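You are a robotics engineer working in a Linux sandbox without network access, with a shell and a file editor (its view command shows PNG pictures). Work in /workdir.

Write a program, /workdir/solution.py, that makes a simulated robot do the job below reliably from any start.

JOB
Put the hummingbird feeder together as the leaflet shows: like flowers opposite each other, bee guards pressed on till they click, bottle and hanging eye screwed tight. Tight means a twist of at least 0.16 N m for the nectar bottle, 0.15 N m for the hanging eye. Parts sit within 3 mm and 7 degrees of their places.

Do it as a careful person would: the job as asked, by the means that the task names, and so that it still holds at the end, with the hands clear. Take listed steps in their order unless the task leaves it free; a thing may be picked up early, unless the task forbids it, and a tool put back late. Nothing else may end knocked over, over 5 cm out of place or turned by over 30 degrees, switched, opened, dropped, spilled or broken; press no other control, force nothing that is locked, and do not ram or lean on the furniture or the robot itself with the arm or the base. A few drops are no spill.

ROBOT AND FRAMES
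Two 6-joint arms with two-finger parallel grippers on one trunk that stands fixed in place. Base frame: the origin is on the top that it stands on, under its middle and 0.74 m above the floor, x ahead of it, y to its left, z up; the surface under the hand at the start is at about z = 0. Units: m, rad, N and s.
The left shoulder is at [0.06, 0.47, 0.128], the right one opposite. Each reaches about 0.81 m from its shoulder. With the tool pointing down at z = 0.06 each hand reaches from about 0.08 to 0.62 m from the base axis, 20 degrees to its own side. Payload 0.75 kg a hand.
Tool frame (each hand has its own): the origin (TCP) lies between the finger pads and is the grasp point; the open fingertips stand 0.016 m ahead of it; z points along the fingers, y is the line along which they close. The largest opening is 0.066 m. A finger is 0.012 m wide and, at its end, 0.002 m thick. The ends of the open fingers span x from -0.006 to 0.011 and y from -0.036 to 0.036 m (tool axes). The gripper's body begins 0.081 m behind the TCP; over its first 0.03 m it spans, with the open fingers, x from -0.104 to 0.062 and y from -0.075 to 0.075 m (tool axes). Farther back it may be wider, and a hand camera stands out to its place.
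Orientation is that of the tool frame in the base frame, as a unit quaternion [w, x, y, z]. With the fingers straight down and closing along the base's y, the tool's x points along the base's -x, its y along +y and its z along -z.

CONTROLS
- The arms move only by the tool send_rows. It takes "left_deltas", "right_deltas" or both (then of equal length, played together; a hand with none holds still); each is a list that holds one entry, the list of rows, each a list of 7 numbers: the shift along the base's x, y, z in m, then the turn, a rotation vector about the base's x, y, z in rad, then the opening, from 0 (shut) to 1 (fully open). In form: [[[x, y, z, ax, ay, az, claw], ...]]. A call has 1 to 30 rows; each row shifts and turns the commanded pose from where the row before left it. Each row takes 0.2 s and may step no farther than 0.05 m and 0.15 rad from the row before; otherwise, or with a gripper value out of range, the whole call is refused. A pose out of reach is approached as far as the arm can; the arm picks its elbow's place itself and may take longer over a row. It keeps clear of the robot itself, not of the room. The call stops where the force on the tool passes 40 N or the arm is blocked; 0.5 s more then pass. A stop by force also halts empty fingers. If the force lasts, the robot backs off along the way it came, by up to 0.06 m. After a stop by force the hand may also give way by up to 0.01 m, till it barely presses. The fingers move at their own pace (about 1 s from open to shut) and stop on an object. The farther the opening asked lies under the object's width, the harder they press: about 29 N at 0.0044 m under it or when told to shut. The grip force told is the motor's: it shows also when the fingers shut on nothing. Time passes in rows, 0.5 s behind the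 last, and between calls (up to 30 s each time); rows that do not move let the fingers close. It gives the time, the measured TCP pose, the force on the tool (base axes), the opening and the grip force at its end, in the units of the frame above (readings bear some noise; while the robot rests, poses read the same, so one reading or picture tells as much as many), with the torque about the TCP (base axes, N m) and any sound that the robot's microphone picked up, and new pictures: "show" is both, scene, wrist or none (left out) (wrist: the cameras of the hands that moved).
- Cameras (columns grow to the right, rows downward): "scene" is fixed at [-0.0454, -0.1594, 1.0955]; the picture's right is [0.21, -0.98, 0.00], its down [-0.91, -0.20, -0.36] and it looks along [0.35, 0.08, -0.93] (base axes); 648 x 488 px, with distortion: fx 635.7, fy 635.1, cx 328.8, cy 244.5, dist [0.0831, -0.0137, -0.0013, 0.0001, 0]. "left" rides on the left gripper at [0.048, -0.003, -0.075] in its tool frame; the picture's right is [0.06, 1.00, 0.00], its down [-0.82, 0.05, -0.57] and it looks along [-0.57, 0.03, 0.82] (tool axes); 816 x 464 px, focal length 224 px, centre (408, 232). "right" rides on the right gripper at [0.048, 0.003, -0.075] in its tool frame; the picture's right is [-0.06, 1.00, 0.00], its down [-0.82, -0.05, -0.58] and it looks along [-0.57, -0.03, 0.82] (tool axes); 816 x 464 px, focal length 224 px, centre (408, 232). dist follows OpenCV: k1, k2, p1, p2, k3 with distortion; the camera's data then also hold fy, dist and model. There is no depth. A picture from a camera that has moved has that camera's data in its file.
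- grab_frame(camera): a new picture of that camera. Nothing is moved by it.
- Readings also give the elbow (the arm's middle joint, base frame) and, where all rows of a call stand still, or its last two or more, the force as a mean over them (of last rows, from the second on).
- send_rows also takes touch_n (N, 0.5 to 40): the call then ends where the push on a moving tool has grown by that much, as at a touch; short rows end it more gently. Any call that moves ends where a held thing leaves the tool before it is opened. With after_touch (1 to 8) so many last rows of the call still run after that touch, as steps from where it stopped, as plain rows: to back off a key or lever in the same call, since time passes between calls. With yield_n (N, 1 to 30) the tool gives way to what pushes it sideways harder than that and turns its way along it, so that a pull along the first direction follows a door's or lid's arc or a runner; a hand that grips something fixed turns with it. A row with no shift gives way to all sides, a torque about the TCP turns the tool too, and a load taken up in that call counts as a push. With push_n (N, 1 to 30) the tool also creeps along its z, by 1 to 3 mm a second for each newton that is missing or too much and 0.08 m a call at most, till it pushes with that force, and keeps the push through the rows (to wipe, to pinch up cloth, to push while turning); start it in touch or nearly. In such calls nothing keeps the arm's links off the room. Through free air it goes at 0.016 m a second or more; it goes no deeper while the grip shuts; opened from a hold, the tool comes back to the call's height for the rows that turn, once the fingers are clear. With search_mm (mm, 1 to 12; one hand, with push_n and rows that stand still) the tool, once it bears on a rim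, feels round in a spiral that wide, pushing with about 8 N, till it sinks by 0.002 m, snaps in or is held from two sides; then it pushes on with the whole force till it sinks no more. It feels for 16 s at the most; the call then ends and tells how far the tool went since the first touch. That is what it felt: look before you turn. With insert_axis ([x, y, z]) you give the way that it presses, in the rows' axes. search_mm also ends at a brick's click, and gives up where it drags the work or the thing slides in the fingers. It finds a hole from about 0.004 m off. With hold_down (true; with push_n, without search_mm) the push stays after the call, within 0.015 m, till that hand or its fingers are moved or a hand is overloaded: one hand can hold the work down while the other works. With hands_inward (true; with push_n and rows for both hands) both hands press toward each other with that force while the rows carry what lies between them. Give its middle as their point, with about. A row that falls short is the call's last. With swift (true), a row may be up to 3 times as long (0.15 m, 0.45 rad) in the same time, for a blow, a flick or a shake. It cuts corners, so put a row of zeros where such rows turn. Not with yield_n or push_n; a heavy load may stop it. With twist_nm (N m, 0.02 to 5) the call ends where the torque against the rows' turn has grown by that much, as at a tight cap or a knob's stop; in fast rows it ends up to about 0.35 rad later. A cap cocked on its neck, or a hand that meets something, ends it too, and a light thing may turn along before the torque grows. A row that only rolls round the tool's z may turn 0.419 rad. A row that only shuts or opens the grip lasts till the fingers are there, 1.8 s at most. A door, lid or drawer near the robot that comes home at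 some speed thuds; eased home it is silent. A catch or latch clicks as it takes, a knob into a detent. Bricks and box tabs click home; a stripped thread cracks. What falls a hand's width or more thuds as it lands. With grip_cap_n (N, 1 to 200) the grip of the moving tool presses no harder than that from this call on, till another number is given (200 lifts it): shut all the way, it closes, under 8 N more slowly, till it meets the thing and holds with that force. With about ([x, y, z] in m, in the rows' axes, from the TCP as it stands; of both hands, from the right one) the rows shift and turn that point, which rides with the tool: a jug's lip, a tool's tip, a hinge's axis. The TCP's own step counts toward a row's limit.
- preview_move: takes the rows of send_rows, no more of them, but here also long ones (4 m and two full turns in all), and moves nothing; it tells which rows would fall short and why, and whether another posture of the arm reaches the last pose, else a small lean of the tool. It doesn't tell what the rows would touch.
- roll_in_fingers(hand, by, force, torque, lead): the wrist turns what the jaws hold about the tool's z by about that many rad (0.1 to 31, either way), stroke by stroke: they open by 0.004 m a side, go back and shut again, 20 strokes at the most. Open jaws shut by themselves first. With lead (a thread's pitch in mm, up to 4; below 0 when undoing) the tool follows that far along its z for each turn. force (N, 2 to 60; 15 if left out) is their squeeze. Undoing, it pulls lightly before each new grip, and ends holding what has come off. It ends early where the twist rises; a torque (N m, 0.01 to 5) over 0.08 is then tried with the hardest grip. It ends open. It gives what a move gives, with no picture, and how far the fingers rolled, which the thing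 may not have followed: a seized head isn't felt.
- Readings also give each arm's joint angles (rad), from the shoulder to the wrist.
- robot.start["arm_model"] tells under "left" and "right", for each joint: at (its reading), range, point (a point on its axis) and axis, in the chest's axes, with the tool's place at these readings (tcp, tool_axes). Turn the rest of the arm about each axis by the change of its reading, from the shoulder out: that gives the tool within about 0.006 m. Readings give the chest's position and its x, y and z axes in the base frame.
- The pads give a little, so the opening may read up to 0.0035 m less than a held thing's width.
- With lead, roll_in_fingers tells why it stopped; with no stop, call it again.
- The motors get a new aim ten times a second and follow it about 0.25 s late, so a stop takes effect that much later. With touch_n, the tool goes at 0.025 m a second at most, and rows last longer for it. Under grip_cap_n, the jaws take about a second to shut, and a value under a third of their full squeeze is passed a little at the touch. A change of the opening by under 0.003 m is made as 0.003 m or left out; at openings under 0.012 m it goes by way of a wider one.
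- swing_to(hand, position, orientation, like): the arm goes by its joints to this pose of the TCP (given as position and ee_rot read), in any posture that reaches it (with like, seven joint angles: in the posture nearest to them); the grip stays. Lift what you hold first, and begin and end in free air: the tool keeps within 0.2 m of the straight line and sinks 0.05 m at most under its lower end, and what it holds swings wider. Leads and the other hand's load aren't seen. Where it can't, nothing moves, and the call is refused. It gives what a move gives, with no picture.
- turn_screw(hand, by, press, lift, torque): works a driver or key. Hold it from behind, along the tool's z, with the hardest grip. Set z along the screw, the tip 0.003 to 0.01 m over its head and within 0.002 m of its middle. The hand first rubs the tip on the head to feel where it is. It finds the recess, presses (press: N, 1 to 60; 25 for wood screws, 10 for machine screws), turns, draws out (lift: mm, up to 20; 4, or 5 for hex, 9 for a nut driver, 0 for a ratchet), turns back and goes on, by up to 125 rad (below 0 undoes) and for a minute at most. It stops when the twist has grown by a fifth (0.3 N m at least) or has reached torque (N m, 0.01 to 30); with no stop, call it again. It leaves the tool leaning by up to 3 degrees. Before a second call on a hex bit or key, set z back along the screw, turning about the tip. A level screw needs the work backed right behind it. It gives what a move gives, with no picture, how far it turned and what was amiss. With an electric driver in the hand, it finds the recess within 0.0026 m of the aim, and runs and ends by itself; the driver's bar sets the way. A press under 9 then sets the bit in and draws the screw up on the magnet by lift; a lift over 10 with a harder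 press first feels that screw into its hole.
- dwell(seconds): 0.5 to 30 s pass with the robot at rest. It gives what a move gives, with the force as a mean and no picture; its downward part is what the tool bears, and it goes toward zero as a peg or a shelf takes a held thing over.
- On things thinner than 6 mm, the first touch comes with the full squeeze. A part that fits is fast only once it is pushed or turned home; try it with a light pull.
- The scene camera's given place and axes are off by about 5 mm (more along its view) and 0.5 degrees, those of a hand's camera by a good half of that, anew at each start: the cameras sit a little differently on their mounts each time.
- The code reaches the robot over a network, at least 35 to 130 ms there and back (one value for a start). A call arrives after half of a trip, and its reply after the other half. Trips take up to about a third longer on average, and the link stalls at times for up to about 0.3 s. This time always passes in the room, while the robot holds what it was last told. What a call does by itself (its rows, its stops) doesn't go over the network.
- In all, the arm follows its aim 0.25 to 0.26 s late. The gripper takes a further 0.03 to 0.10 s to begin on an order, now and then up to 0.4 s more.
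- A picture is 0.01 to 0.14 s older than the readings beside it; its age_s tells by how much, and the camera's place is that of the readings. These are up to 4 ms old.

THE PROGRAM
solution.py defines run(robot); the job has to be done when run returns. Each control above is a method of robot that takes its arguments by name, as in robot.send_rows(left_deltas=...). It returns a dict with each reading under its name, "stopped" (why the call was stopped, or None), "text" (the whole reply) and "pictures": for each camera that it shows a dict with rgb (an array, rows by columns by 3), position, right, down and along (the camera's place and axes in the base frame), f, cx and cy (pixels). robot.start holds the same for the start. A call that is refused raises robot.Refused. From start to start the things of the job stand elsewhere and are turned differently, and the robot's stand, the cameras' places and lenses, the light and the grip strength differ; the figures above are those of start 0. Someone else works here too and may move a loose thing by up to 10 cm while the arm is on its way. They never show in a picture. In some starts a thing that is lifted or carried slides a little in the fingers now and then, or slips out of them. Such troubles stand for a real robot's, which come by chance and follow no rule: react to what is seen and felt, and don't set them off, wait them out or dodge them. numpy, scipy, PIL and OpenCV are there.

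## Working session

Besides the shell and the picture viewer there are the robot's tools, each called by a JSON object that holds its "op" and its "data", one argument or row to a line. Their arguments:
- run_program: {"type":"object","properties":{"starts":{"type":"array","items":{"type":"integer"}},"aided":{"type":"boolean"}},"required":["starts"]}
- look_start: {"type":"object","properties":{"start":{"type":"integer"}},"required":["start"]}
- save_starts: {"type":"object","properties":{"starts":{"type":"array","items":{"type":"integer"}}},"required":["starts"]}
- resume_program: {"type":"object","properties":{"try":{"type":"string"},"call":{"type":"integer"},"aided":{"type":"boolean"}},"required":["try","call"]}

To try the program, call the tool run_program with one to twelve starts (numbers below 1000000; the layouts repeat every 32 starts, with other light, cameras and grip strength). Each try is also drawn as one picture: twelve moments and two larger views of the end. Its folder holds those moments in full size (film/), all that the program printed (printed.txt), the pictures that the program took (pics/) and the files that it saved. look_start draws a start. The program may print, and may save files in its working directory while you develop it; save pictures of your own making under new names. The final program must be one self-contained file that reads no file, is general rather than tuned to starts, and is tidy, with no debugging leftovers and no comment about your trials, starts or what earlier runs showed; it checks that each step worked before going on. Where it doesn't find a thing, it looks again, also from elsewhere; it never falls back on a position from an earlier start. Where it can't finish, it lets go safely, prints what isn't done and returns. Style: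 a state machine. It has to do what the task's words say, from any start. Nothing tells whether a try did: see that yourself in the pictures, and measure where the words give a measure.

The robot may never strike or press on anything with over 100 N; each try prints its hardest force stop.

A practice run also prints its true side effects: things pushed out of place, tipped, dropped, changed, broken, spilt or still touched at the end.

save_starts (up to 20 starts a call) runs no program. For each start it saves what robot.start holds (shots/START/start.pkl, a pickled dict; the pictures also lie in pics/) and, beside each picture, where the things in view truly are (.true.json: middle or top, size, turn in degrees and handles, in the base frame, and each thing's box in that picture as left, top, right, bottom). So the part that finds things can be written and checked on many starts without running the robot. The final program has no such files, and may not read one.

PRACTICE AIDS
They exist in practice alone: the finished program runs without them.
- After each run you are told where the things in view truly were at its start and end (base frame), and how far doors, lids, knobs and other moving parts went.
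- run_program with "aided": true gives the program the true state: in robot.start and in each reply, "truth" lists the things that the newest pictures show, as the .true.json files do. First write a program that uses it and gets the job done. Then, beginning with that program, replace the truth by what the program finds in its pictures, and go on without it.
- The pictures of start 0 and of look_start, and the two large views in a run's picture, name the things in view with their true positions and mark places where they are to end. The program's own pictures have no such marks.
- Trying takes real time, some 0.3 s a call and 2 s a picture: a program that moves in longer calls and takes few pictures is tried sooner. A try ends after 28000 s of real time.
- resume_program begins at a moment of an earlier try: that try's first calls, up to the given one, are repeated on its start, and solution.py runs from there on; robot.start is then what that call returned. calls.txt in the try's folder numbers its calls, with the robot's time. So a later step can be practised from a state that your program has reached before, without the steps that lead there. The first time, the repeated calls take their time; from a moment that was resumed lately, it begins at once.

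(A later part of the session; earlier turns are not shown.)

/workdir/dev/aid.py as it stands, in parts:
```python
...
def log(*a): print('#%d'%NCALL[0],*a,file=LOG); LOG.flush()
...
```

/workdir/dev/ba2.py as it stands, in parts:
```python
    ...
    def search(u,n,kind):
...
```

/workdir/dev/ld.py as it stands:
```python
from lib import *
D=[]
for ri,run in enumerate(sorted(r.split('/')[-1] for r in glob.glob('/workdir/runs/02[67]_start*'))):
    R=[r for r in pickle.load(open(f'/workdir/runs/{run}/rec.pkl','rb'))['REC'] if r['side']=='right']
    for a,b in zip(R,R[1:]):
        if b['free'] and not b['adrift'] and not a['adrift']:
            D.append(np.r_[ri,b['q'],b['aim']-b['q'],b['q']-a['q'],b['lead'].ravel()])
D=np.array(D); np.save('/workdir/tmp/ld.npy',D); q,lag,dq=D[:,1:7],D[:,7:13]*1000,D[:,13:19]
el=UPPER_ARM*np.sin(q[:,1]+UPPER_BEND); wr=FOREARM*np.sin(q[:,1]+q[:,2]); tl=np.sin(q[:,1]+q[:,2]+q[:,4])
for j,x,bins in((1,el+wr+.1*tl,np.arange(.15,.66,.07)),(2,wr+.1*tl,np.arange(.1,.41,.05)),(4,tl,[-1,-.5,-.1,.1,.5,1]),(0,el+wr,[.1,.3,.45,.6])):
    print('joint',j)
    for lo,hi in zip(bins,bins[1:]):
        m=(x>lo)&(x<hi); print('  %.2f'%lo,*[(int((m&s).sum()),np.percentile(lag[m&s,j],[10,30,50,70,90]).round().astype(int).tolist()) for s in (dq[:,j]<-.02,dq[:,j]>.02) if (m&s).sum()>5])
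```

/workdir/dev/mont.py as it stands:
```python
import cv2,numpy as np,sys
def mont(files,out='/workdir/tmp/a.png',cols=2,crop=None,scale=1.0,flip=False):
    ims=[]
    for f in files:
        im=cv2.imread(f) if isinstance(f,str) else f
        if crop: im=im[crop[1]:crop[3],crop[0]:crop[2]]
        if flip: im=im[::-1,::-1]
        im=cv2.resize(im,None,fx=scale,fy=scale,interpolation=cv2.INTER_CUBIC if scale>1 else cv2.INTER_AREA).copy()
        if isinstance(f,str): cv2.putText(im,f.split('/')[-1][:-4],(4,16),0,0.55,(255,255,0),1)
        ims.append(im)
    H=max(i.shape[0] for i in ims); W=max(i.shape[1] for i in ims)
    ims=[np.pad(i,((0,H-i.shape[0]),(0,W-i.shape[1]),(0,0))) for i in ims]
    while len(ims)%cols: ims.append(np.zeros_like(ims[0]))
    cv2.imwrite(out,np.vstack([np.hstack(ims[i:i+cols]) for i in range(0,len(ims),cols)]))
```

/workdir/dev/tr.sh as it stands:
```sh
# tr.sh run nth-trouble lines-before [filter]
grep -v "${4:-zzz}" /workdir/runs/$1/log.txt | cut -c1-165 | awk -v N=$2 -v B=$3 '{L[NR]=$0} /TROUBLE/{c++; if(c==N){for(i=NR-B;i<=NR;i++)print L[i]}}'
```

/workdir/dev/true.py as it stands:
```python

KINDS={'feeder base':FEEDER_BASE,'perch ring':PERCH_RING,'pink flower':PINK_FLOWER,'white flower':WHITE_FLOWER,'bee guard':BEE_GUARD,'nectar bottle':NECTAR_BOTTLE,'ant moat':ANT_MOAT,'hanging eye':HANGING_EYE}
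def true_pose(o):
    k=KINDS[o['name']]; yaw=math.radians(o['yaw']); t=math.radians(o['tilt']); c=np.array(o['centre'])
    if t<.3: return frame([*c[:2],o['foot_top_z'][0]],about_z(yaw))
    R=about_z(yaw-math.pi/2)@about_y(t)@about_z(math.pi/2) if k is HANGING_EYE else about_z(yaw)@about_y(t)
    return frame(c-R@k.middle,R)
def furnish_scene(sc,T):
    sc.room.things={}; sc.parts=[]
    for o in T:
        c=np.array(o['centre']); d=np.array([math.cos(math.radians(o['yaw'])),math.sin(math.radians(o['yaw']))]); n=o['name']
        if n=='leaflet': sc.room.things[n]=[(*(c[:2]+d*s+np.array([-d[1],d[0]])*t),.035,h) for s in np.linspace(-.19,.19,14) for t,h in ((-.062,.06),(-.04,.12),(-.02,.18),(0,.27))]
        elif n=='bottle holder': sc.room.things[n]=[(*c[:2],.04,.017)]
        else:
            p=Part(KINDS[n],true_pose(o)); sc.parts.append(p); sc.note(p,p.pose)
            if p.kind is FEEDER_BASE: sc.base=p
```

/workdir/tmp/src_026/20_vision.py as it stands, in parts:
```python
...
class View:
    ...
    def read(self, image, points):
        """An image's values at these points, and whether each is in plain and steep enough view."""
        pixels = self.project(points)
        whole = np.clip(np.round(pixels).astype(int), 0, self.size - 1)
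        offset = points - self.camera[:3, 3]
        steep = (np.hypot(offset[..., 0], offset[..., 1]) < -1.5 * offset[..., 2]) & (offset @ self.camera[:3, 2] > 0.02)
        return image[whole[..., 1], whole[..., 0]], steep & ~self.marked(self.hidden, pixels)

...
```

```bash
cd /workdir; bash dev/tr.sh 027_start20 1 16 ; echo; bash dev/tr.sh 027_start3 1 12; echo; awk '/^#29[0-4] /' runs/027_start3/log.txt | cut -c1-150;  awk '/^#59[0-6] /' runs/027_start3/log.txt | cut -c1-150
```

```text
#513      fit dim 0.38/153 [-1.2 -1.2 -0.6] [ 0.8 -1.1 -0.3]
#513      fit dim 0.29/128 [-0.7 -0.6 -0.1] [ 0.3 -0.3 -1.1]
#513      fit green 0.94/87 [-0.   0.9  1.1] [-0.   0.  -1.6]
#513      fit green 0.95/88 [-0.1  0.9 12.9] [-0.   0.  -1.6]
#514   CATCH True T(459 -405 z170 yaw-140 tilt0)
#514   let go [ 462.  -402.7  167.4] [12.1  2.8 10.1]
#517      fit base 0.94/80 [-0.5 -0.6 -3.5] [-0. -0. -0.]
#517      fit dim 0.84/93 [ 0.5 -0.9 -3.4] [-2.1 -0.3  2.7]
#517   ON hanging eye T(459 -405 z170 yaw-140 tilt0) T(459 -405 z0 yaw-169 tilt0)
#519      fit dim 0.76/89 [ 0.2  0.6 -1.6] [ 0. -0.  1.]
#519   seen [ 462.2 -402.1] T(459 -405 z170 yaw-140 tilt0)
#521      fit dim 0.59/88 [ 2.7  0.7 -6.3] [ 0.  -0.   2.8]
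#521   seen [ 464.9 -401.5] T(459 -405 z170 yaw-140 tilt0)
#523      fit dim 0.61/93 [ 0.7  1.4 -2.1] [ 0.   0.  -1.3]
#523   seen [ 465.6 -400. ] T(459 -405 z170 yaw-140 tilt0)
#524     settled 1 [ 0.6 -0.4 -0.9]
#526 TROUBLE the fingers do not hold the hanging eye rightly

#197      fit sieve 0.00/36 [ 0.3 -0.5 -0.4]
#197      fit sieve 0.00/36 [ 0.3 -0.9 -0.9]
#197      fit sieve 0.00/36 [ 0.6 -0.5 -0.8]
#197      fit sieve 0.00/36 [ 0.6 -0.7 -0.9]
#197      fit sieve 0.00/36 [ 0.9 -0.3 -0.9]
#197      fit sieve 0.00/36 [-1.2  0.1  1.1]
#197      fit sieve 0.00/36 [ 0.9  0.5 -0.9]
#197      fit sieve 0.00/36 [ 0.7 -0.9  0.9]
#197      fit sieve 0.00/36 [-0.4  0.1 -0.4]
#197      fit sieve 0.00/36 [-0.7 -0.2 -0.5]
#197      fit yellow 0.92/61 [0.4 0.7 0.3] [ 0.  -0.   1.1]
#197      fit yellow 0.93/61 [  0.4 -11.2   0.4] [ 0.  -0.  -3.8]
#197 TROUBLE the bee guard is not where it was

#290     bear 20 [288.3 -41.1  76.4] roll 0.30 lag 0.002 [ 3.6  5.5 17.8] 0.01 0.0
#291     bear 25 [288.8 -41.3  75.9] roll 0.30 lag -0.000 [ 9.6 16.9 28. ] 0.02 0.0
#292     bear 29 [288.7 -41.5  75.8] roll 0.30 lag 0.001 [ 4.4  7.3 28.1] -0.02 0.0
#293    ! heard: snap | stopped in row 1 (right hand): the force on the tool passed its limit at 40 N (the readings are from after the stop); the comm
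#293     bear 33 [288.3 -41.1  75.9] roll 0.30 lag 0.001 [1.1 2.5 0.7] 0.03 0.0002
#590     bear 25 [242.6 -75.9 204.3] roll 1.47 lag 0.014 [ 6.1 14.2 35.8] 0.11 0.0034
#591     bear 25 [242.6 -76.  204.2] roll 1.47 lag 0.024 [ 6.  14.  36.8] 0.3 0.0034
#592     bear 25 [242.6 -76.  204.2] roll 1.47 lag 0.029 [ 4.8  8.3 32.8] 0.36 0.0034
#593     bear 25 [242.6 -76.1 204.2] roll 1.48 lag 0.036 [ 3.8  7.9 32.5] 0.45 0.0034
#594    ! stopped in row 1 (right hand): the force on the tool passed its limit at 40 N (the readings are from after the stop); the commanded pose is 
#594     bear 25 [242.4 -76.1 204.4] roll 1.49 lag 0.039 [-1.4 -5.  -0.4] -0.01 0.0034
#596     bear 0 [241.2 -77.4 205.2] roll 1.48 lag 0.003 [ -8.1 -12.9  -5.3] 0.02 0.0032
```

```bash
cd /workdir/dev; export OMP_NUM_THREADS=1; python3 ld.py; sed -n 1,60p lib.py; grep -E "^#21[1-4] " ../runs/027_start31/texts.txt | cut -c1-250
```

```text
joint 1
  0.15 (255, [-29, -24, -22, -18, -13]) (84, [-3, 0, 3, 5, 12])
  0.22 (321, [-34, -30, -27, -24, -3]) (131, [-4, 1, 4, 7, 13])
  0.29 (304, [-40, -36, -33, -30, -11]) (174, [-7, -2, 0, 2, 7])
  0.36 (485, [-45, -41, -38, -34, -14]) (352, [-10, -4, -2, 1, 5])
  0.43 (239, [-51, -45, -43, -40, -35]) (346, [-10, -5, -2, 1, 6])
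  0.50 (29, [-54, -51, -48, -46, -43]) (215, [-14, -7, -4, 0, 4])
  0.57 (10, [-67, -63, -58, -55, -48]) (66, [-24, -15, -8, -2, 2])
joint 2
  0.10 (16, [-7, 0, 4, 8, 12])
  0.15 (18, [-25, -18, -14, -8, 6]) (41, [-4, 3, 6, 8, 14])
  0.20 (188, [-20, -15, -12, -9, -5]) (234, [-3, 1, 3, 6, 11])
  0.25 (1263, [-27, -19, -13, -7, 4]) (973, [-4, 1, 5, 8, 14])
  0.30 (246, [-29, -19, -13, -4, 10]) (307, [-4, 1, 4, 6, 11])
  0.35
joint 4
  -1.00 (28, [-15, -8, -5, -1, 2]) (40, [-13, -2, 4, 8, 14])
  -0.50 (69, [-17, -9, -6, -2, 2]) (140, [-7, 1, 5, 9, 15])
  -0.10 (1419, [-14, -9, -6, -3, 1]) (1437, [-9, -2, 3, 6, 12])
  0.10 (136, [-16, -11, -8, -6, -2]) (67, [-12, -4, 0, 7, 10])
  0.50 (8, [-15, -13, -11, -9, -7])
joint 0
  0.10 (259, [-13, -8, -5, -2, 2]) (264, [-3, 1, 5, 7, 12])
  0.30 (329, [-9, -5, -3, -1, 1]) (507, [-3, 2, 4, 6, 9])
  0.45 (187, [-6, -4, -3, -1, 1]) (285, [-1, 2, 3, 4, 6])
import glob,pickle,json,sys
sys.path.insert(0,'/workdir/dev')
from mont import mont
for _f in sorted(glob.glob('/workdir/src/[0-8]*.py')): exec(compile(open(_f).read(),_f,'exec'))
np.set_printoptions(precision=4, suppress=True, linewidth=200)
from scipy.optimize import least_squares
def campose(p): return frame(p['position'],Rotation.from_matrix(np.array([p['right'],p['down'],p['along']]).T).as_matrix())
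def toolpose(r,h):
    w,x,y,z=r[h+'_ee_rot']; return frame(r[h+'_position'],Rotation.from_quat([x,y,z,w]).as_matrix())
def draw(view,items,scale=2,pad=25,box=None):
    im=cv2.resize(np.clip(view.rgb,0,255).astype(np.uint8)[:,:,::-1],None,fx=scale,fy=scale,interpolation=cv2.INTER_CUBIC); U=[]
    for shape,pose in items:
        P,n,r=view.contour(shape,pose); u=view.project(carry(pose,P)); U.append(u)
        for w in u: cv2.circle(im,tuple(np.round((w+.5)*scale*8-4).astype(int)),5,(255,255,0),-1,cv2.LINE_AA,3)
    U=np.vstack(U)
    if box is None:
        if not len(U): return im[:50,:50]
        box=np.r_[np.maximum(U.min(0)-pad,0),U.max(0)+pad]
    b=(np.array(box)*scale).astype(int); return im[b[1]:b[3],b[0]:b[2]]
def sq(im,n=380):
    s=n/max(im.shape[:2]); return cv2.resize(im,None,fx=s,fy=s,interpolation=cv2.INTER_AREA if s<1 else cv2.INTER_CUBIC)
def refine_shape(make,s0,free,views,poses,doubt,reaches=(4,3,2,2),sig=3.0):
    """views with poses; optimise shape params (mm). Correspondences by nearest model vertex pairs."""
    s=dict(s0)
    for reach in reaches:
        sh=make(s); H=np.zeros((len(free),)*2); g=np.zeros(len(free))
        for i,v in enumerate(views):
            f=fit(v,sh,poses[i],doubt,(reach,2)); poses[i]=f.pose
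            if not f.good(0.4): continue
            P,n,r=v.contour(sh,f.pose); u=v.project(carry(f.pose,P)); o,ok=v.edges(sh.colour,u,n,r,reach)
            P,n,u,o=P[ok],n[ok],u[ok],o[ok]
            allv=np.vstack(list(sh.solids)+list(sh.holes)); k=np.argmin(((P[:,None]-allv[None])**2).sum(-1),1)
            J=[]
            for nm in free:
                s2=make(dict(s,**{nm:s[nm]+0.01})); d=(np.vstack(list(s2.solids)+list(s2.holes))-allv)[k]
                J.append(np.sum((v.project(carry(f.pose,P+d))-u)*n,1)/0.01)
            mv=[np.broadcast_to(a,P.shape) for a in np.eye(3)]+[np.cross(a,P) for a in np.eye(3)]
            Jp=np.stack([np.sum((v.project(carry(f.pose,P+1e-5*m))-u)*n,1)/1e-5 for m in mv],1); J=np.stack(J,1)
            w=1/(1+(o/(reach/2))**2)**2
            A=np.linalg.inv(Jp.T@(Jp*w[:,None])+np.diag(1/np.square(doubt))); Bm=J.T@(Jp*w[:,None])
            H+=J.T@(J*w[:,None])-Bm@A@Bm.T; g+=J.T@(w*o)-Bm@A@(Jp.T@(w*o))
        d=np.linalg.solve(H+np.eye(len(free))/sig**2,g+np.array([s0[n]-s[n] for n in free])/sig**2)
        for nm,x in zip(free,d): s[nm]+=x
    sd=np.sqrt(np.diag(np.linalg.inv(H+np.eye(len(free))/sig**2)))
    print({n:'%.2f+-%.2f'%(s[n],e) for n,e in zip(free,sd)})
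    return s
exec(open('/workdir/dev/true.py').read())
class FakeRobot:
    def __init__(s,k): s.start=pickle.load(open(f'/workdir/shots/{k}/start.pkl','rb'))
def true_things(k):
    T=[]
    for c in ('scene','left','right'):
        for o in json.load(open(f'/workdir/shots/{k}/pics/000_{c}.true.json'))['things']:
            if not any(p['name']==o['name'] and p['centre']==o['centre'] for p in T): T.append(o)
    return T
def offline(k):
    sc=Scene(FakeRobot(k)); furnish_scene(sc,true_things(k)); return sc,Handling(sc)
from PIL import Image
def load_run(run):
    k=int(run.split('start')[1])%32; d=pickle.load(open(f'/workdir/runs/{run}/rec.pkl','rb')); sc=Scene(FakeRobot(k))
#211 send_rows {'right_deltas': 2} [0.4762, -0.4171, 0.0529] [2.5, 0.2, 18.7] [0.03, 0.82, -0.13] 0.0475 30.5 []
#212 send_rows {'right_deltas': 2} [0.4762, -0.4171, 0.0529] [-5.9, 0.4, 16.8] [-0.38, 0.16, -0.19] 0.0475 30.9 []
#213 send_rows {'right_deltas': 1} [0.4761, -0.4171, 0.051] [3.2, 1.4, 1.7] [-0.03, 0.27, -0.02] 0.0509 0.0 ['stopped in row 1 (right hand): the force on the tool passed its limit at 40 N (the readings are from after the stop); the commanded pose is 
#214 send_rows {'left_deltas': 1} [0.2443, 0.4269, 0.2517] [-0.9, 0.0, 0.4] [0.03, 0.06, -0.01] 0.0243 0.1 []
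```

```bash
cd /workdir; cat dev/gs.py; python3 dev/gs.py guard "02[4-7]" 1.0 | tail -45
```

```text
import glob,re,sys,numpy as np
kind=sys.argv[1]; R=[]
for f in sorted(glob.glob('/workdir/runs/%s_start*/log.txt'%sys.argv[2])):
    L=open(f).read().split('\n'); on=False
    for i,l in enumerate(L):
        if 'TAKE' in l: on=kind in l and re.search(r' 55\. *\] tilts',l); st=None
        if on and 'settled' in l: st=l.split('settled')[1]
        if on and ' down ' in l and any('slipped' in x for x in L[i+1:i+12]) and 'in [' not in L[i-1]:
            m=re.search(r'down (\d+) \[(.*)\] short (\S+) (\S+)',l); d=np.array(m[2].split(),float); s=np.array(re.search(r'\[(.*)\]',st)[1].split(),float)
            nxt=next(x for x in L[i+1:] if re.search('  in |settled|TROUBLE| down ',x)); res='retry'
            if '  in ' in nxt: res='ok' if ' ON ' in next(x for x in L[i+1:] if re.search(' ON |TROUBLE',x)) else 'FAIL'
            R.append((float(m[3]),int(m[1]),float(m[4]),round(float(np.hypot(*(d+s)[:2])),1),round(float(np.hypot(*d[:2])),1),res,f.split('/')[3].replace('start',''),l.split()[0]))
R.sort(); print(len(R),'short pct',np.percentile([r[0] for r in R],[10,50,75,90]),'lat pct',np.percentile([r[3] for r in R],[50,75,90,97]))
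for r in R:
    if r[0]>float(sys.argv[3]) or r[5]!='ok': print(*r)
190 short pct [-2.7   0.1   0.9   3.91] lat pct [0.8   1.275 1.9   2.4  ]
1.8 4 13.6 1.7 1.2 ok 024_6 #196
1.8 4 16.0 1.6 1.4 ok 025_2 #349
2.0 4 17.0 1.3 1.2 ok 026_31 #348
2.1 4 12.6 2.1 1.0 ok 026_3 #213
2.2 4 0.4 1.3 1.4 ok 027_7 #327
2.2 4 15.1 1.9 1.7 ok 027_17 #247
2.3 4 12.7 1.0 0.4 ok 027_22 #235
2.3 4 17.5 2.0 1.5 FAIL 027_10 #281
2.4 4 11.6 0.4 0.2 ok 024_12 #227
2.5 4 17.9 2.2 1.6 ok 026_24 #289
2.5 4 19.2 1.8 1.6 ok 026_25 #300
2.6 4 12.7 1.9 1.6 ok 025_16 #241
3.1 3 14.3 1.2 1.5 retry 027_7 #404
3.1 3 18.5 4.0 3.1 retry 026_29 #374
3.1 3 18.6 1.5 1.7 retry 026_7 #317
3.3 3 13.8 2.9 2.4 retry 025_21 #392
3.3 3 17.5 1.9 1.2 retry 024_8 #332
3.4 3 14.3 1.9 1.7 retry 024_5 #307
3.5 3 14.8 1.3 0.8 retry 024_2 #470
3.5 3 16.2 1.6 1.0 retry 025_23 #502
3.8 3 12.3 1.5 1.4 retry 027_7 #314
3.9 3 2.8 0.5 0.7 retry 025_9 #289
3.9 3 9.0 0.9 0.8 retry 026_7 #273
4.0 3 20.3 2.3 2.2 retry 026_1 #311
4.1 3 2.5 0.4 0.4 retry 027_7 #213
4.2 3 5.3 0.5 0.3 retry 027_7 #226
4.2 3 12.0 2.1 0.9 retry 027_7 #239
4.2 3 15.2 1.3 0.7 retry 024_8 #294
4.6 3 2.2 0.4 1.0 retry 027_7 #301
4.6 3 11.5 2.8 2.5 retry 025_9 #270
4.6 3 20.6 2.3 1.8 retry 024_4 #473
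4.8 3 13.7 0.6 0.6 retry 024_11 #260
5.3 2 3.7 2.0 2.0 retry 025_9 #279
5.3 2 18.2 2.4 2.0 retry 025_21 #399
5.5 2 13.6 2.0 1.6 retry 027_7 #196
5.6 2 12.9 1.1 1.3 retry 026_7 #262
5.6 2 16.2 1.5 1.2 retry 025_9 #250
5.8 2 14.7 1.3 0.4 retry 027_7 #289
6.0 2 10.6 1.6 1.5 retry 025_9 #259
6.3 2 10.8 1.3 1.0 retry 026_7 #251
6.9 2 17.9 4.8 3.6 retry 027_7 #364
8.3 1 4.7 2.4 2.2 retry 027_7 #203
```

```bash
cd /workdir; cat src/30_parts.py src/35_room.py; sed -n 60,98p src/10_geometry.py; cat > dev/bz.py <<'E'
import glob,re,numpy as np
for f in sorted(glob.glob('/workdir/runs/02[67]_start*/log.txt')):
    L=open(f).read().split('\n'); Z=[];N=[];on=False;last=None
    for l in L:
        if 'TAKE' in l: on=bool(re.search(r' 55\. *\] tilts',l))
        m=re.match(r'#(\d+) +fit base (\S+)/(\d+) \[(.*?)\]',l)
        if on and m and m[1]!=last:
            last=m[1]; N.append(int(m[3]))
            if float(m[2])>.8: Z.append(float(m[4].split()[2]))
    if Z: print(f.split('/')[3],len(Z),len(N),'z %.1f +- %.1f'%(np.median(Z),np.std(Z)),'range %.1f %.1f'%(min(Z),max(Z)),'pts',np.percentile(N,[0,10,50]))
E
python3 dev/bz.py
```

```text
# -------------------------------------------------------------------- parts

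MM = 0.001
FULL_OPENING = 0.066
SPOUTS = [np.array([0.052 * math.cos(a), 0.052 * math.sin(a), 0.0]) for a in np.radians([45, 135, 225, 315])]
SPOUT_TOP, COLLAR_TOP, STUD_END = 0.055, 0.047, 0.175
RING_SEAT, FLOWER_SEAT, GUARD_REST, GUARD_SEAT = 0.012, 0.034, 0.048, 0.046
BOTTLE_SEAT, MOAT_SEAT, EYE_SEAT = 0.034, 0.156, 0.167


def turned(*profile, centre=(0.0, 0.0), count=48):
    """A round solid from (radius, height) pairs in millimetres."""
    return lathe(np.array(profile) * MM, centre, count)


COLLAR = turned((23.5, 34), (23.5, 47))
ROUND_BASE = Shape("red", [turned((76, 6), (76, 11), count=72), turned((72, 11), (72, 28.5), (68.4, 34), count=72), COLLAR],
                   [circle(0.019, COLLAR_TOP)])
SPOUT = Shape("red", [turned((4, 46), (4, 54), (3, 55), count=16)], [circle(0.0016, SPOUT_TOP, count=12)])
STEMS, BORES = ([points + spout for spout in SPOUTS] for points in (SPOUT.solids[0], SPOUT.holes[0]))
BASE = Shape("red", ROUND_BASE.solids + STEMS, ROUND_BASE.holes + BORES)
RINGED_BASE = Shape("red", [turned((73.5, 22.7), (72, 28.5), (68.4, 34), count=72), COLLAR] + STEMS, BASE.holes)


def hoop(profile, count, corners=3):
    """A ring with this cross-section, (radius, height) pairs in millimetres, as convex pieces."""
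    return [np.array([[r * math.cos(a), r * math.sin(a), z] for r, z in profile
                      for a in np.linspace(k, k + 1, corners) * 2 * math.pi / count]) * MM for k in range(count)]


def tube(radius, z, thickness):
    return circle(thickness, 0, (radius, z), 8)[:, :2]


PETALS = circle(0.01155, 0, count=5)
FLOWERS = {name: Shape(colour, [turned((6.85, 5.7), (6.85, 11.6), centre=p, count=14) for p in PETALS]
                         + [turned((10.5, 0), (10.5, 12), count=20)], [circle(0.00485, z, count=16) for z in (0.012, 0.0)])
           for name, colour in (("pink", "pink"), ("white", "ivory"))}
GUARD = Shape("yellow", [turned((7.85, 0), (7.85, 10.9), (4.2, 14.5), count=24)], [circle(0.0049, 0.0, count=16)])
SIEVE = Shape("yellow", [], [circle(0.0008, 0.0145, hole, 6) for hole in circle(0.00265, 0, count=6)])
MOAT = Shape("green", [turned((23.4, 0), (27.7, 17.2))], [circle(0.0045, 0.011, count=16)])
SPOKE = np.array([[r, y, z] for r in (78, 97) for y in (-2.6, 2.6) for z in (0.8, 4)]) * MM
RING = Shape("green", hoop([(74.3, 0), (74.3, 11.7), (78.2, 11.7), (78.2, 0)], 24) + hoop(tube(97.4, 2.6, 2.5), 24)
             + [SPOKE @ about_z(k * math.pi / 4).T for k in range(8)])
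EYE_RING_HEIGHT = 0.0307
EYE = Shape("black", [turned((11.4, -0.2), (11.4, 11.5), (7.5, 17.5), count=24)]
            + [piece[:, [0, 2, 1]] + UP * EYE_RING_HEIGHT for piece in hoop(tube(14, 0, 3.5), 12, 2)])
CLOSE_EYE = Shape("dim", EYE.solids)
CAP = Shape("glossy red", [turned((23, 119), (23, 122)), turned((3.5, 122), (3.5, 141), count=16)])
STUD = Shape("red", [turned((3.5, -8), (3.5, 0), count=16)])
GLASS = [turned((17.8, 0.3), (17.8, 15), count=24), turned((20.8, 17.4), (20.8, 26.3), count=24),
         turned((20.8, 26.3), (27.5, 47), (27.5, 113.3), (22.6, 119), count=24)]
WHOLE_BOTTLE = Shape("glass", CAP.solids + [turned((22.8, 14.7), (22.8, 17.4))] + GLASS)
LEAFLET_LEAN = math.radians(27)
LEAFLET = np.array([[0.0, y, z] for y in np.linspace(-0.215, 0.215, 20) for z in np.linspace(-0.005, 0.305, 16)])


def mirrored(points, opening):
    return [(np.array(points) * MM + [0, opening / 2, 0]) * [1, side, 1] for side in (-1, 1)]


def fingers(opening):
    return mirrored([[8.4, -0.1, 15.2], [-1.5, -0.1, 15.2], [8.4, 1.6, 15.2],
                     [19.1, 27, -40], [-21.4, 5.4, -40], [-21.4, 27, -40]], opening)


def finger_roots(opening):
    return mirrored([[27, 17, -40], [27, 300, -40], [-24, 4, -40], [-30, 4, -55], [-200, 4, -60], [-200, 300, -60]], opening)


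# ---------------------------------------------------------------- clearance

BODY = np.array([[x, y, z] for z in (-0.081, -0.13) for x, y in
                 [(0.062, -0.03), (0.062, 0), (0.062, 0.03), (-0.104, -0.025), (-0.104, 0.025), (-0.07, -0.03), (-0.07, 0.03)]
                 + [(x, y) for x in (-0.035, 0.0, 0.035) for y in (-0.075, -0.04, 0.04, 0.075)]]
                + [[0.062, y, -0.066] for y in (-0.02, 0.02)] + [[0.0, 0.0, -0.07]])
FINGER = np.array([[x, y, z] for xs, ys, z in [((-2, 8), (2,), 15), ((-7, 11), (8,), 0), ((-12, 14), (15,), -14),
                                              ((-17, 17), (3, 22), -28), ((-22, 25), (5, 22, 40), -40),
                                              ((-30, 25), (5, 42), -62)] for x in xs for y in ys])
FIXTURES = [(0.0, 0.0, 0.05, 0.06), (-0.02, 0.0, 0.04, 1.0), (0.03, 0.47, 0.12, 0.05), (0.03, -0.47, 0.12, 0.05),
            (0.06, 0.47, 0.092, 0.21), (0.06, -0.47, 0.092, 0.21)]


def beyond(*sides):
    """The distance from a convex body, given the distances beyond its sides."""
    return np.sqrt(sum(np.maximum(side, 0) ** 2 for side in sides)) + np.minimum(np.max(sides, axis=0), 0)


class Room:
    """What the arms keep clear of: the table, the leaflet and upright cylinders (x, y, radius, top)."""

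    def __init__(self):
        self.things = {}
        self.put_leaflet(on_table(0.45, 0.0), 0.32)

    def put_leaflet(self, foot, half_width=0.22):
        self.panel, self.half_width = foot @ frame(axes=about_y(LEAFLET_LEAN)), half_width

    def from_leaflet(self, points):
        behind, aside, up = ((points - self.panel[:3, 3]) @ self.panel[:3, :3]).T
        return beyond(-behind, np.abs(aside) - self.half_width, up - 0.3)

    def cylinders(self, without):
        return np.array(FIXTURES + [c for name, thing in self.things.items() if name not in without for c in thing]).T

    def gap(self, points, without=()):
        """The least distance of the points from anything but the named things."""
        x, y, radius, top = self.cylinders(without)
        apart = beyond(np.hypot(points[:, :1] - x, points[:, 1:2] - y) - radius, points[:, 2:] - top)
        least = min(apart.min(), self.from_leaflet(points).min())
        return float(least if "table" in without else min(least, points[:, 2].min()))

    def margin(self, places, without=()):
        """How far places on the table are from anything but the named things."""
        x, y, radius, _ = self.cylinders(without)
        apart = np.hypot(places[:, :1] - x, places[:, 1:2] - y) - radius
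        return np.minimum(apart.min(axis=1), self.from_leaflet(np.c_[places, np.zeros(len(places))]))

def unit(vector):
    return np.asarray(vector, float) / max(norm(vector), 1e-12)


def wrap(angle, period=2 * math.pi):
    return (angle + period / 2) % period - period / 2


def heading(vector):
    return math.atan2(vector[1], vector[0])


def angle_between(a, b):
    return math.atan2(norm(np.cross(a, b)), float(np.dot(a, b)))


def bend(a, b):
    """The smallest turn that takes direction a to direction b."""
    return turn(unit(np.cross(a, b)) * angle_between(a, b))


def on_table(x, y, yaw=0.0):
    return frame([x, y, 0.0], about_z(yaw))


def levelled(pose):
    return on_table(*pose[:2, 3], heading(pose[:3, 0]))


def wrap_spin(axes, fold):
    """The turn of these axes, as a vector, for a thing that looks the same fold times a turn."""
    spin = heading(axes[:, 0])
    return turn_of(axes @ about_z(wrap(spin, 2 * math.pi / fold) - spin))


def hand_axes(yaw, pitch=0.0):
    """Fingers down, camera looking along the heading yaw; pitch points the fingers that way too."""
    return about_z(yaw) @ about_y(math.pi - pitch)
026_start0 15 16 z 0.7 +- 0.4 range 0.0 1.5 pts [122.  126.5 149.5]
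026_start1 17 17 z 1.4 +- 0.4 range 0.2 1.8 pts [110.  116.2 136. ]
026_start20 16 16 z -1.4 +- 0.6 range -2.8 -0.4 pts [ 92. 124. 140.]
026_start24 16 16 z 1.2 +- 0.3 range 0.8 1.7 pts [119.  122.5 136. ]
026_start25 16 17 z 0.1 +- 0.6 range -1.2 1.2 pts [ 57.   99.4 140. ]
026_start26 16 16 z 2.1 +- 0.3 range 1.5 2.4 pts [119. 125. 154.]
026_start27 15 15 z 1.4 +- 0.4 range 0.4 1.9 pts [106.  120.4 134. ]
026_start29 17 17 z 1.0 +- 0.9 range -1.1 2.0 pts [118.  121.2 152. ]
026_start3 16 16 z 1.2 +- 0.3 range 0.5 1.7 pts [119.  139.  153.5]
026_start30 17 17 z 1.4 +- 0.4 range 1.0 2.5 pts [ 42.  110.8 154. ]
026_start31 17 18 z 3.5 +- 0.5 range 2.7 4.3 pts [ 45.  110.9 127. ]
026_start7 20 20 z 0.4 +- 0.9 range -0.8 2.5 pts [123.  125.8 144. ]
027_start1 17 17 z 1.2 +- 0.5 range 0.1 1.6 pts [113.  116.2 135. ]
027_start10 18 18 z 3.0 +- 0.5 range 2.1 3.9 pts [ 22. 108. 145.]
027_start13 7 11 z 0.6 +- 0.4 range 0.2 1.3 pts [121. 125. 162.]
027_start17 16 16 z 1.2 +- 0.3 range 0.9 2.0 pts [127.  129.5 139. ]
027_start20 16 16 z -1.1 +- 0.5 range -2.0 -0.0 pts [107.  118.  131.5]
027_start22 15 16 z 1.2 +- 0.8 range -0.7 2.3 pts [117. 123. 143.]
027_start26 16 16 z 2.1 +- 0.2 range 1.6 2.7 pts [124.  128.5 151. ]
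027_start27 14 14 z 1.1 +- 0.4 range 0.3 2.0 pts [113.  123.6 134.5]
027_start28 16 16 z 1.4 +- 0.4 range -0.0 1.8 pts [127.  137.  155.5]
027_start3 16 16 z 1.2 +- 0.4 range 0.4 1.9 pts [141.  142.  152.5]
027_start31 16 17 z 3.1 +- 0.5 range 2.3 4.1 pts [ 42.  116.2 131. ]
027_start7 26 26 z 0.6 +- 0.9 range -1.6 1.7 pts [115. 122. 139.]
```

```bash
cd /workdir; for f in runs/02[2-7]_start*/log.txt; do awk -v R=$(echo $f | cut -d/ -f2) '/TAKE/{t=$0; n=0} /held/{h=$1} /left the tool|slipped out|no longer|leaves|has left/{print R,h,substr($0,1,110)," <- ",substr(t,1,70)}' $f; done | cut -c1-220; grep -h "TROUBLE" runs/02[4-7]_start*/log.txt | sed 's/^#[0-9]* //' | cut -c1-90 | sort | uniq -c | sort -rn
```

```text
022_start67 #188 #188    ! heard: thud | stopped in row 30 (right hand): the held thing left the tool; the commanded pose is no  <-  #175 TAKE pink flower right score 4.5 [ 346.5 -382.3] -> [211.9 -52.4 
022_start67 #188 #188 TROUBLE the right arm was stopped: stopped in row 30 (right hand): the held thing left the tool; the comm  <-  #175 TAKE pink flower right score 4.5 [ 346.5 -382.3] -> [211.9 -52.4 
024_start4 #80 #80    ! stopped in row 1 (left hand): the held thing left the tool; the commanded pose is now the measured on  <-  #65 TAKE perch ring left score 4.0 [236.8 302.4] -> [222.2  -2.3  29.5
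024_start4 #80 #80 TROUBLE the left arm was stopped: stopped in row 1 (left hand): the held thing left the tool; the commande  <-  #65 TAKE perch ring left score 4.0 [236.8 302.4] -> [222.2  -2.3  29.5
024_start4 #158 #158    ! stopped in row 5 (left hand): the held thing left the tool; the commanded pose is now the measured o  <-  #147 TAKE base left score 1.9 [255.   83.7] -> [200. -45.   0.] tilts 
024_start4 #158 #158 TROUBLE the left arm was stopped: stopped in row 5 (left hand): the held thing left the tool; the command  <-  #147 TAKE base left score 1.9 [255.   83.7] -> [200. -45.   0.] tilts 
025_start21 #93 #93    ! stopped in row 6 (left hand): the held thing left the tool; the commanded pose is now the measured on  <-  #82 TAKE perch ring left score 4.0 [289.6 197.6] -> [309.7 -52.7  32.5
025_start21 #93 #93 TROUBLE the left arm was stopped: stopped in row 6 (left hand): the held thing left the tool; the commande  <-  #82 TAKE perch ring left score 4.0 [289.6 197.6] -> [309.7 -52.7  32.5
025_start23 #178 #178    ! stopped in row 5 (right hand): the held thing left the tool; the commanded pose is now the measured   <-  #165 TAKE white flower right score 3.9 [442.8  -4.1] -> [ 200.9 -103.6
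025_start23 #178 #178 TROUBLE the right arm was stopped: stopped in row 5 (right hand): the held thing left the tool; the comma  <-  #165 TAKE white flower right score 3.9 [442.8  -4.1] -> [ 200.9 -103.6
     19 TROUBLE the hanging eye is not where it was
     13 TROUBLE no loose bee guard is to be seen
     12 TROUBLE no loose pink flower or white flower is to be seen
     10 TROUBLE the pink flower is not where it was
      8 TROUBLE the right arm was stopped: out of reach
      8 TROUBLE the base is not where it was
      7 TROUBLE the base is not to be seen
      6 TROUBLE the white flower still does not sit on its place
      6 TROUBLE a bee guard has not clicked
      5 TROUBLE the right arm cannot reach [0.125 0.1   0.125]
      5 TROUBLE the bottle's stud is not where it was
      4 TROUBLE the hanging eye does not catch its thread
      4 TROUBLE the fingers do not hold the hanging eye rightly
      3 TROUBLE the white flower is not where it was
      2 TROUBLE the white flower has slipped in the fingers
      2 TROUBLE the right arm cannot reach [ 0.43  -0.038  0.087]
      2 TROUBLE the perch ring is not where it was
      2 TROUBLE the fingers do not hold the base rightly
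      1 TROUBLE the white flower does not sit on its place
      1 TROUBLE the right arm was stopped: stopped in row 5 (right hand): the held thing left the 
      1 TROUBLE the right arm was stopped: stopped in row 30 (right hand): the force on the tool p
      1 TROUBLE the right arm was stopped: stopped in row 11 (right hand): the force on the tool p
      1 TROUBLE the right arm was stopped: stopped in row 1 (right hand): the force on the tool pa
      1 TROUBLE the right arm cannot reach [0.126 0.1   0.125]
      1 TROUBLE the right arm cannot reach [ 0.458 -0.022  0.088]
      1 TROUBLE the pink flower has slipped in the fingers
      1 TROUBLE the pink flower does not slide down
      1 TROUBLE the pink flower does not sit on its place
      1 TROUBLE the perch ring does not sit on its place
      1 TROUBLE the left arm was stopped: stopped in row 6 (left hand): the held thing left the to
      1 TROUBLE the left arm was stopped: stopped in row 5 (left hand): the held thing left the to
      1 TROUBLE the left arm was stopped: stopped in row 1 (left hand): the held thing left the to
      1 TROUBLE the hanging eye has slipped in the fingers
      1 TROUBLE the hanging eye does not go in
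      1 TROUBLE the fingers do not hold the ant moat rightly
      1 TROUBLE the bottle is not where it was
      1 TROUBLE the bottle has slipped in the fingers
      1 TROUBLE the bee guard is not where it was
      1 TROUBLE the bee guard does not sit on its place
      1 TROUBLE the ant moat is not where it was
      1 TROUBLE something is in the bottle's way
```

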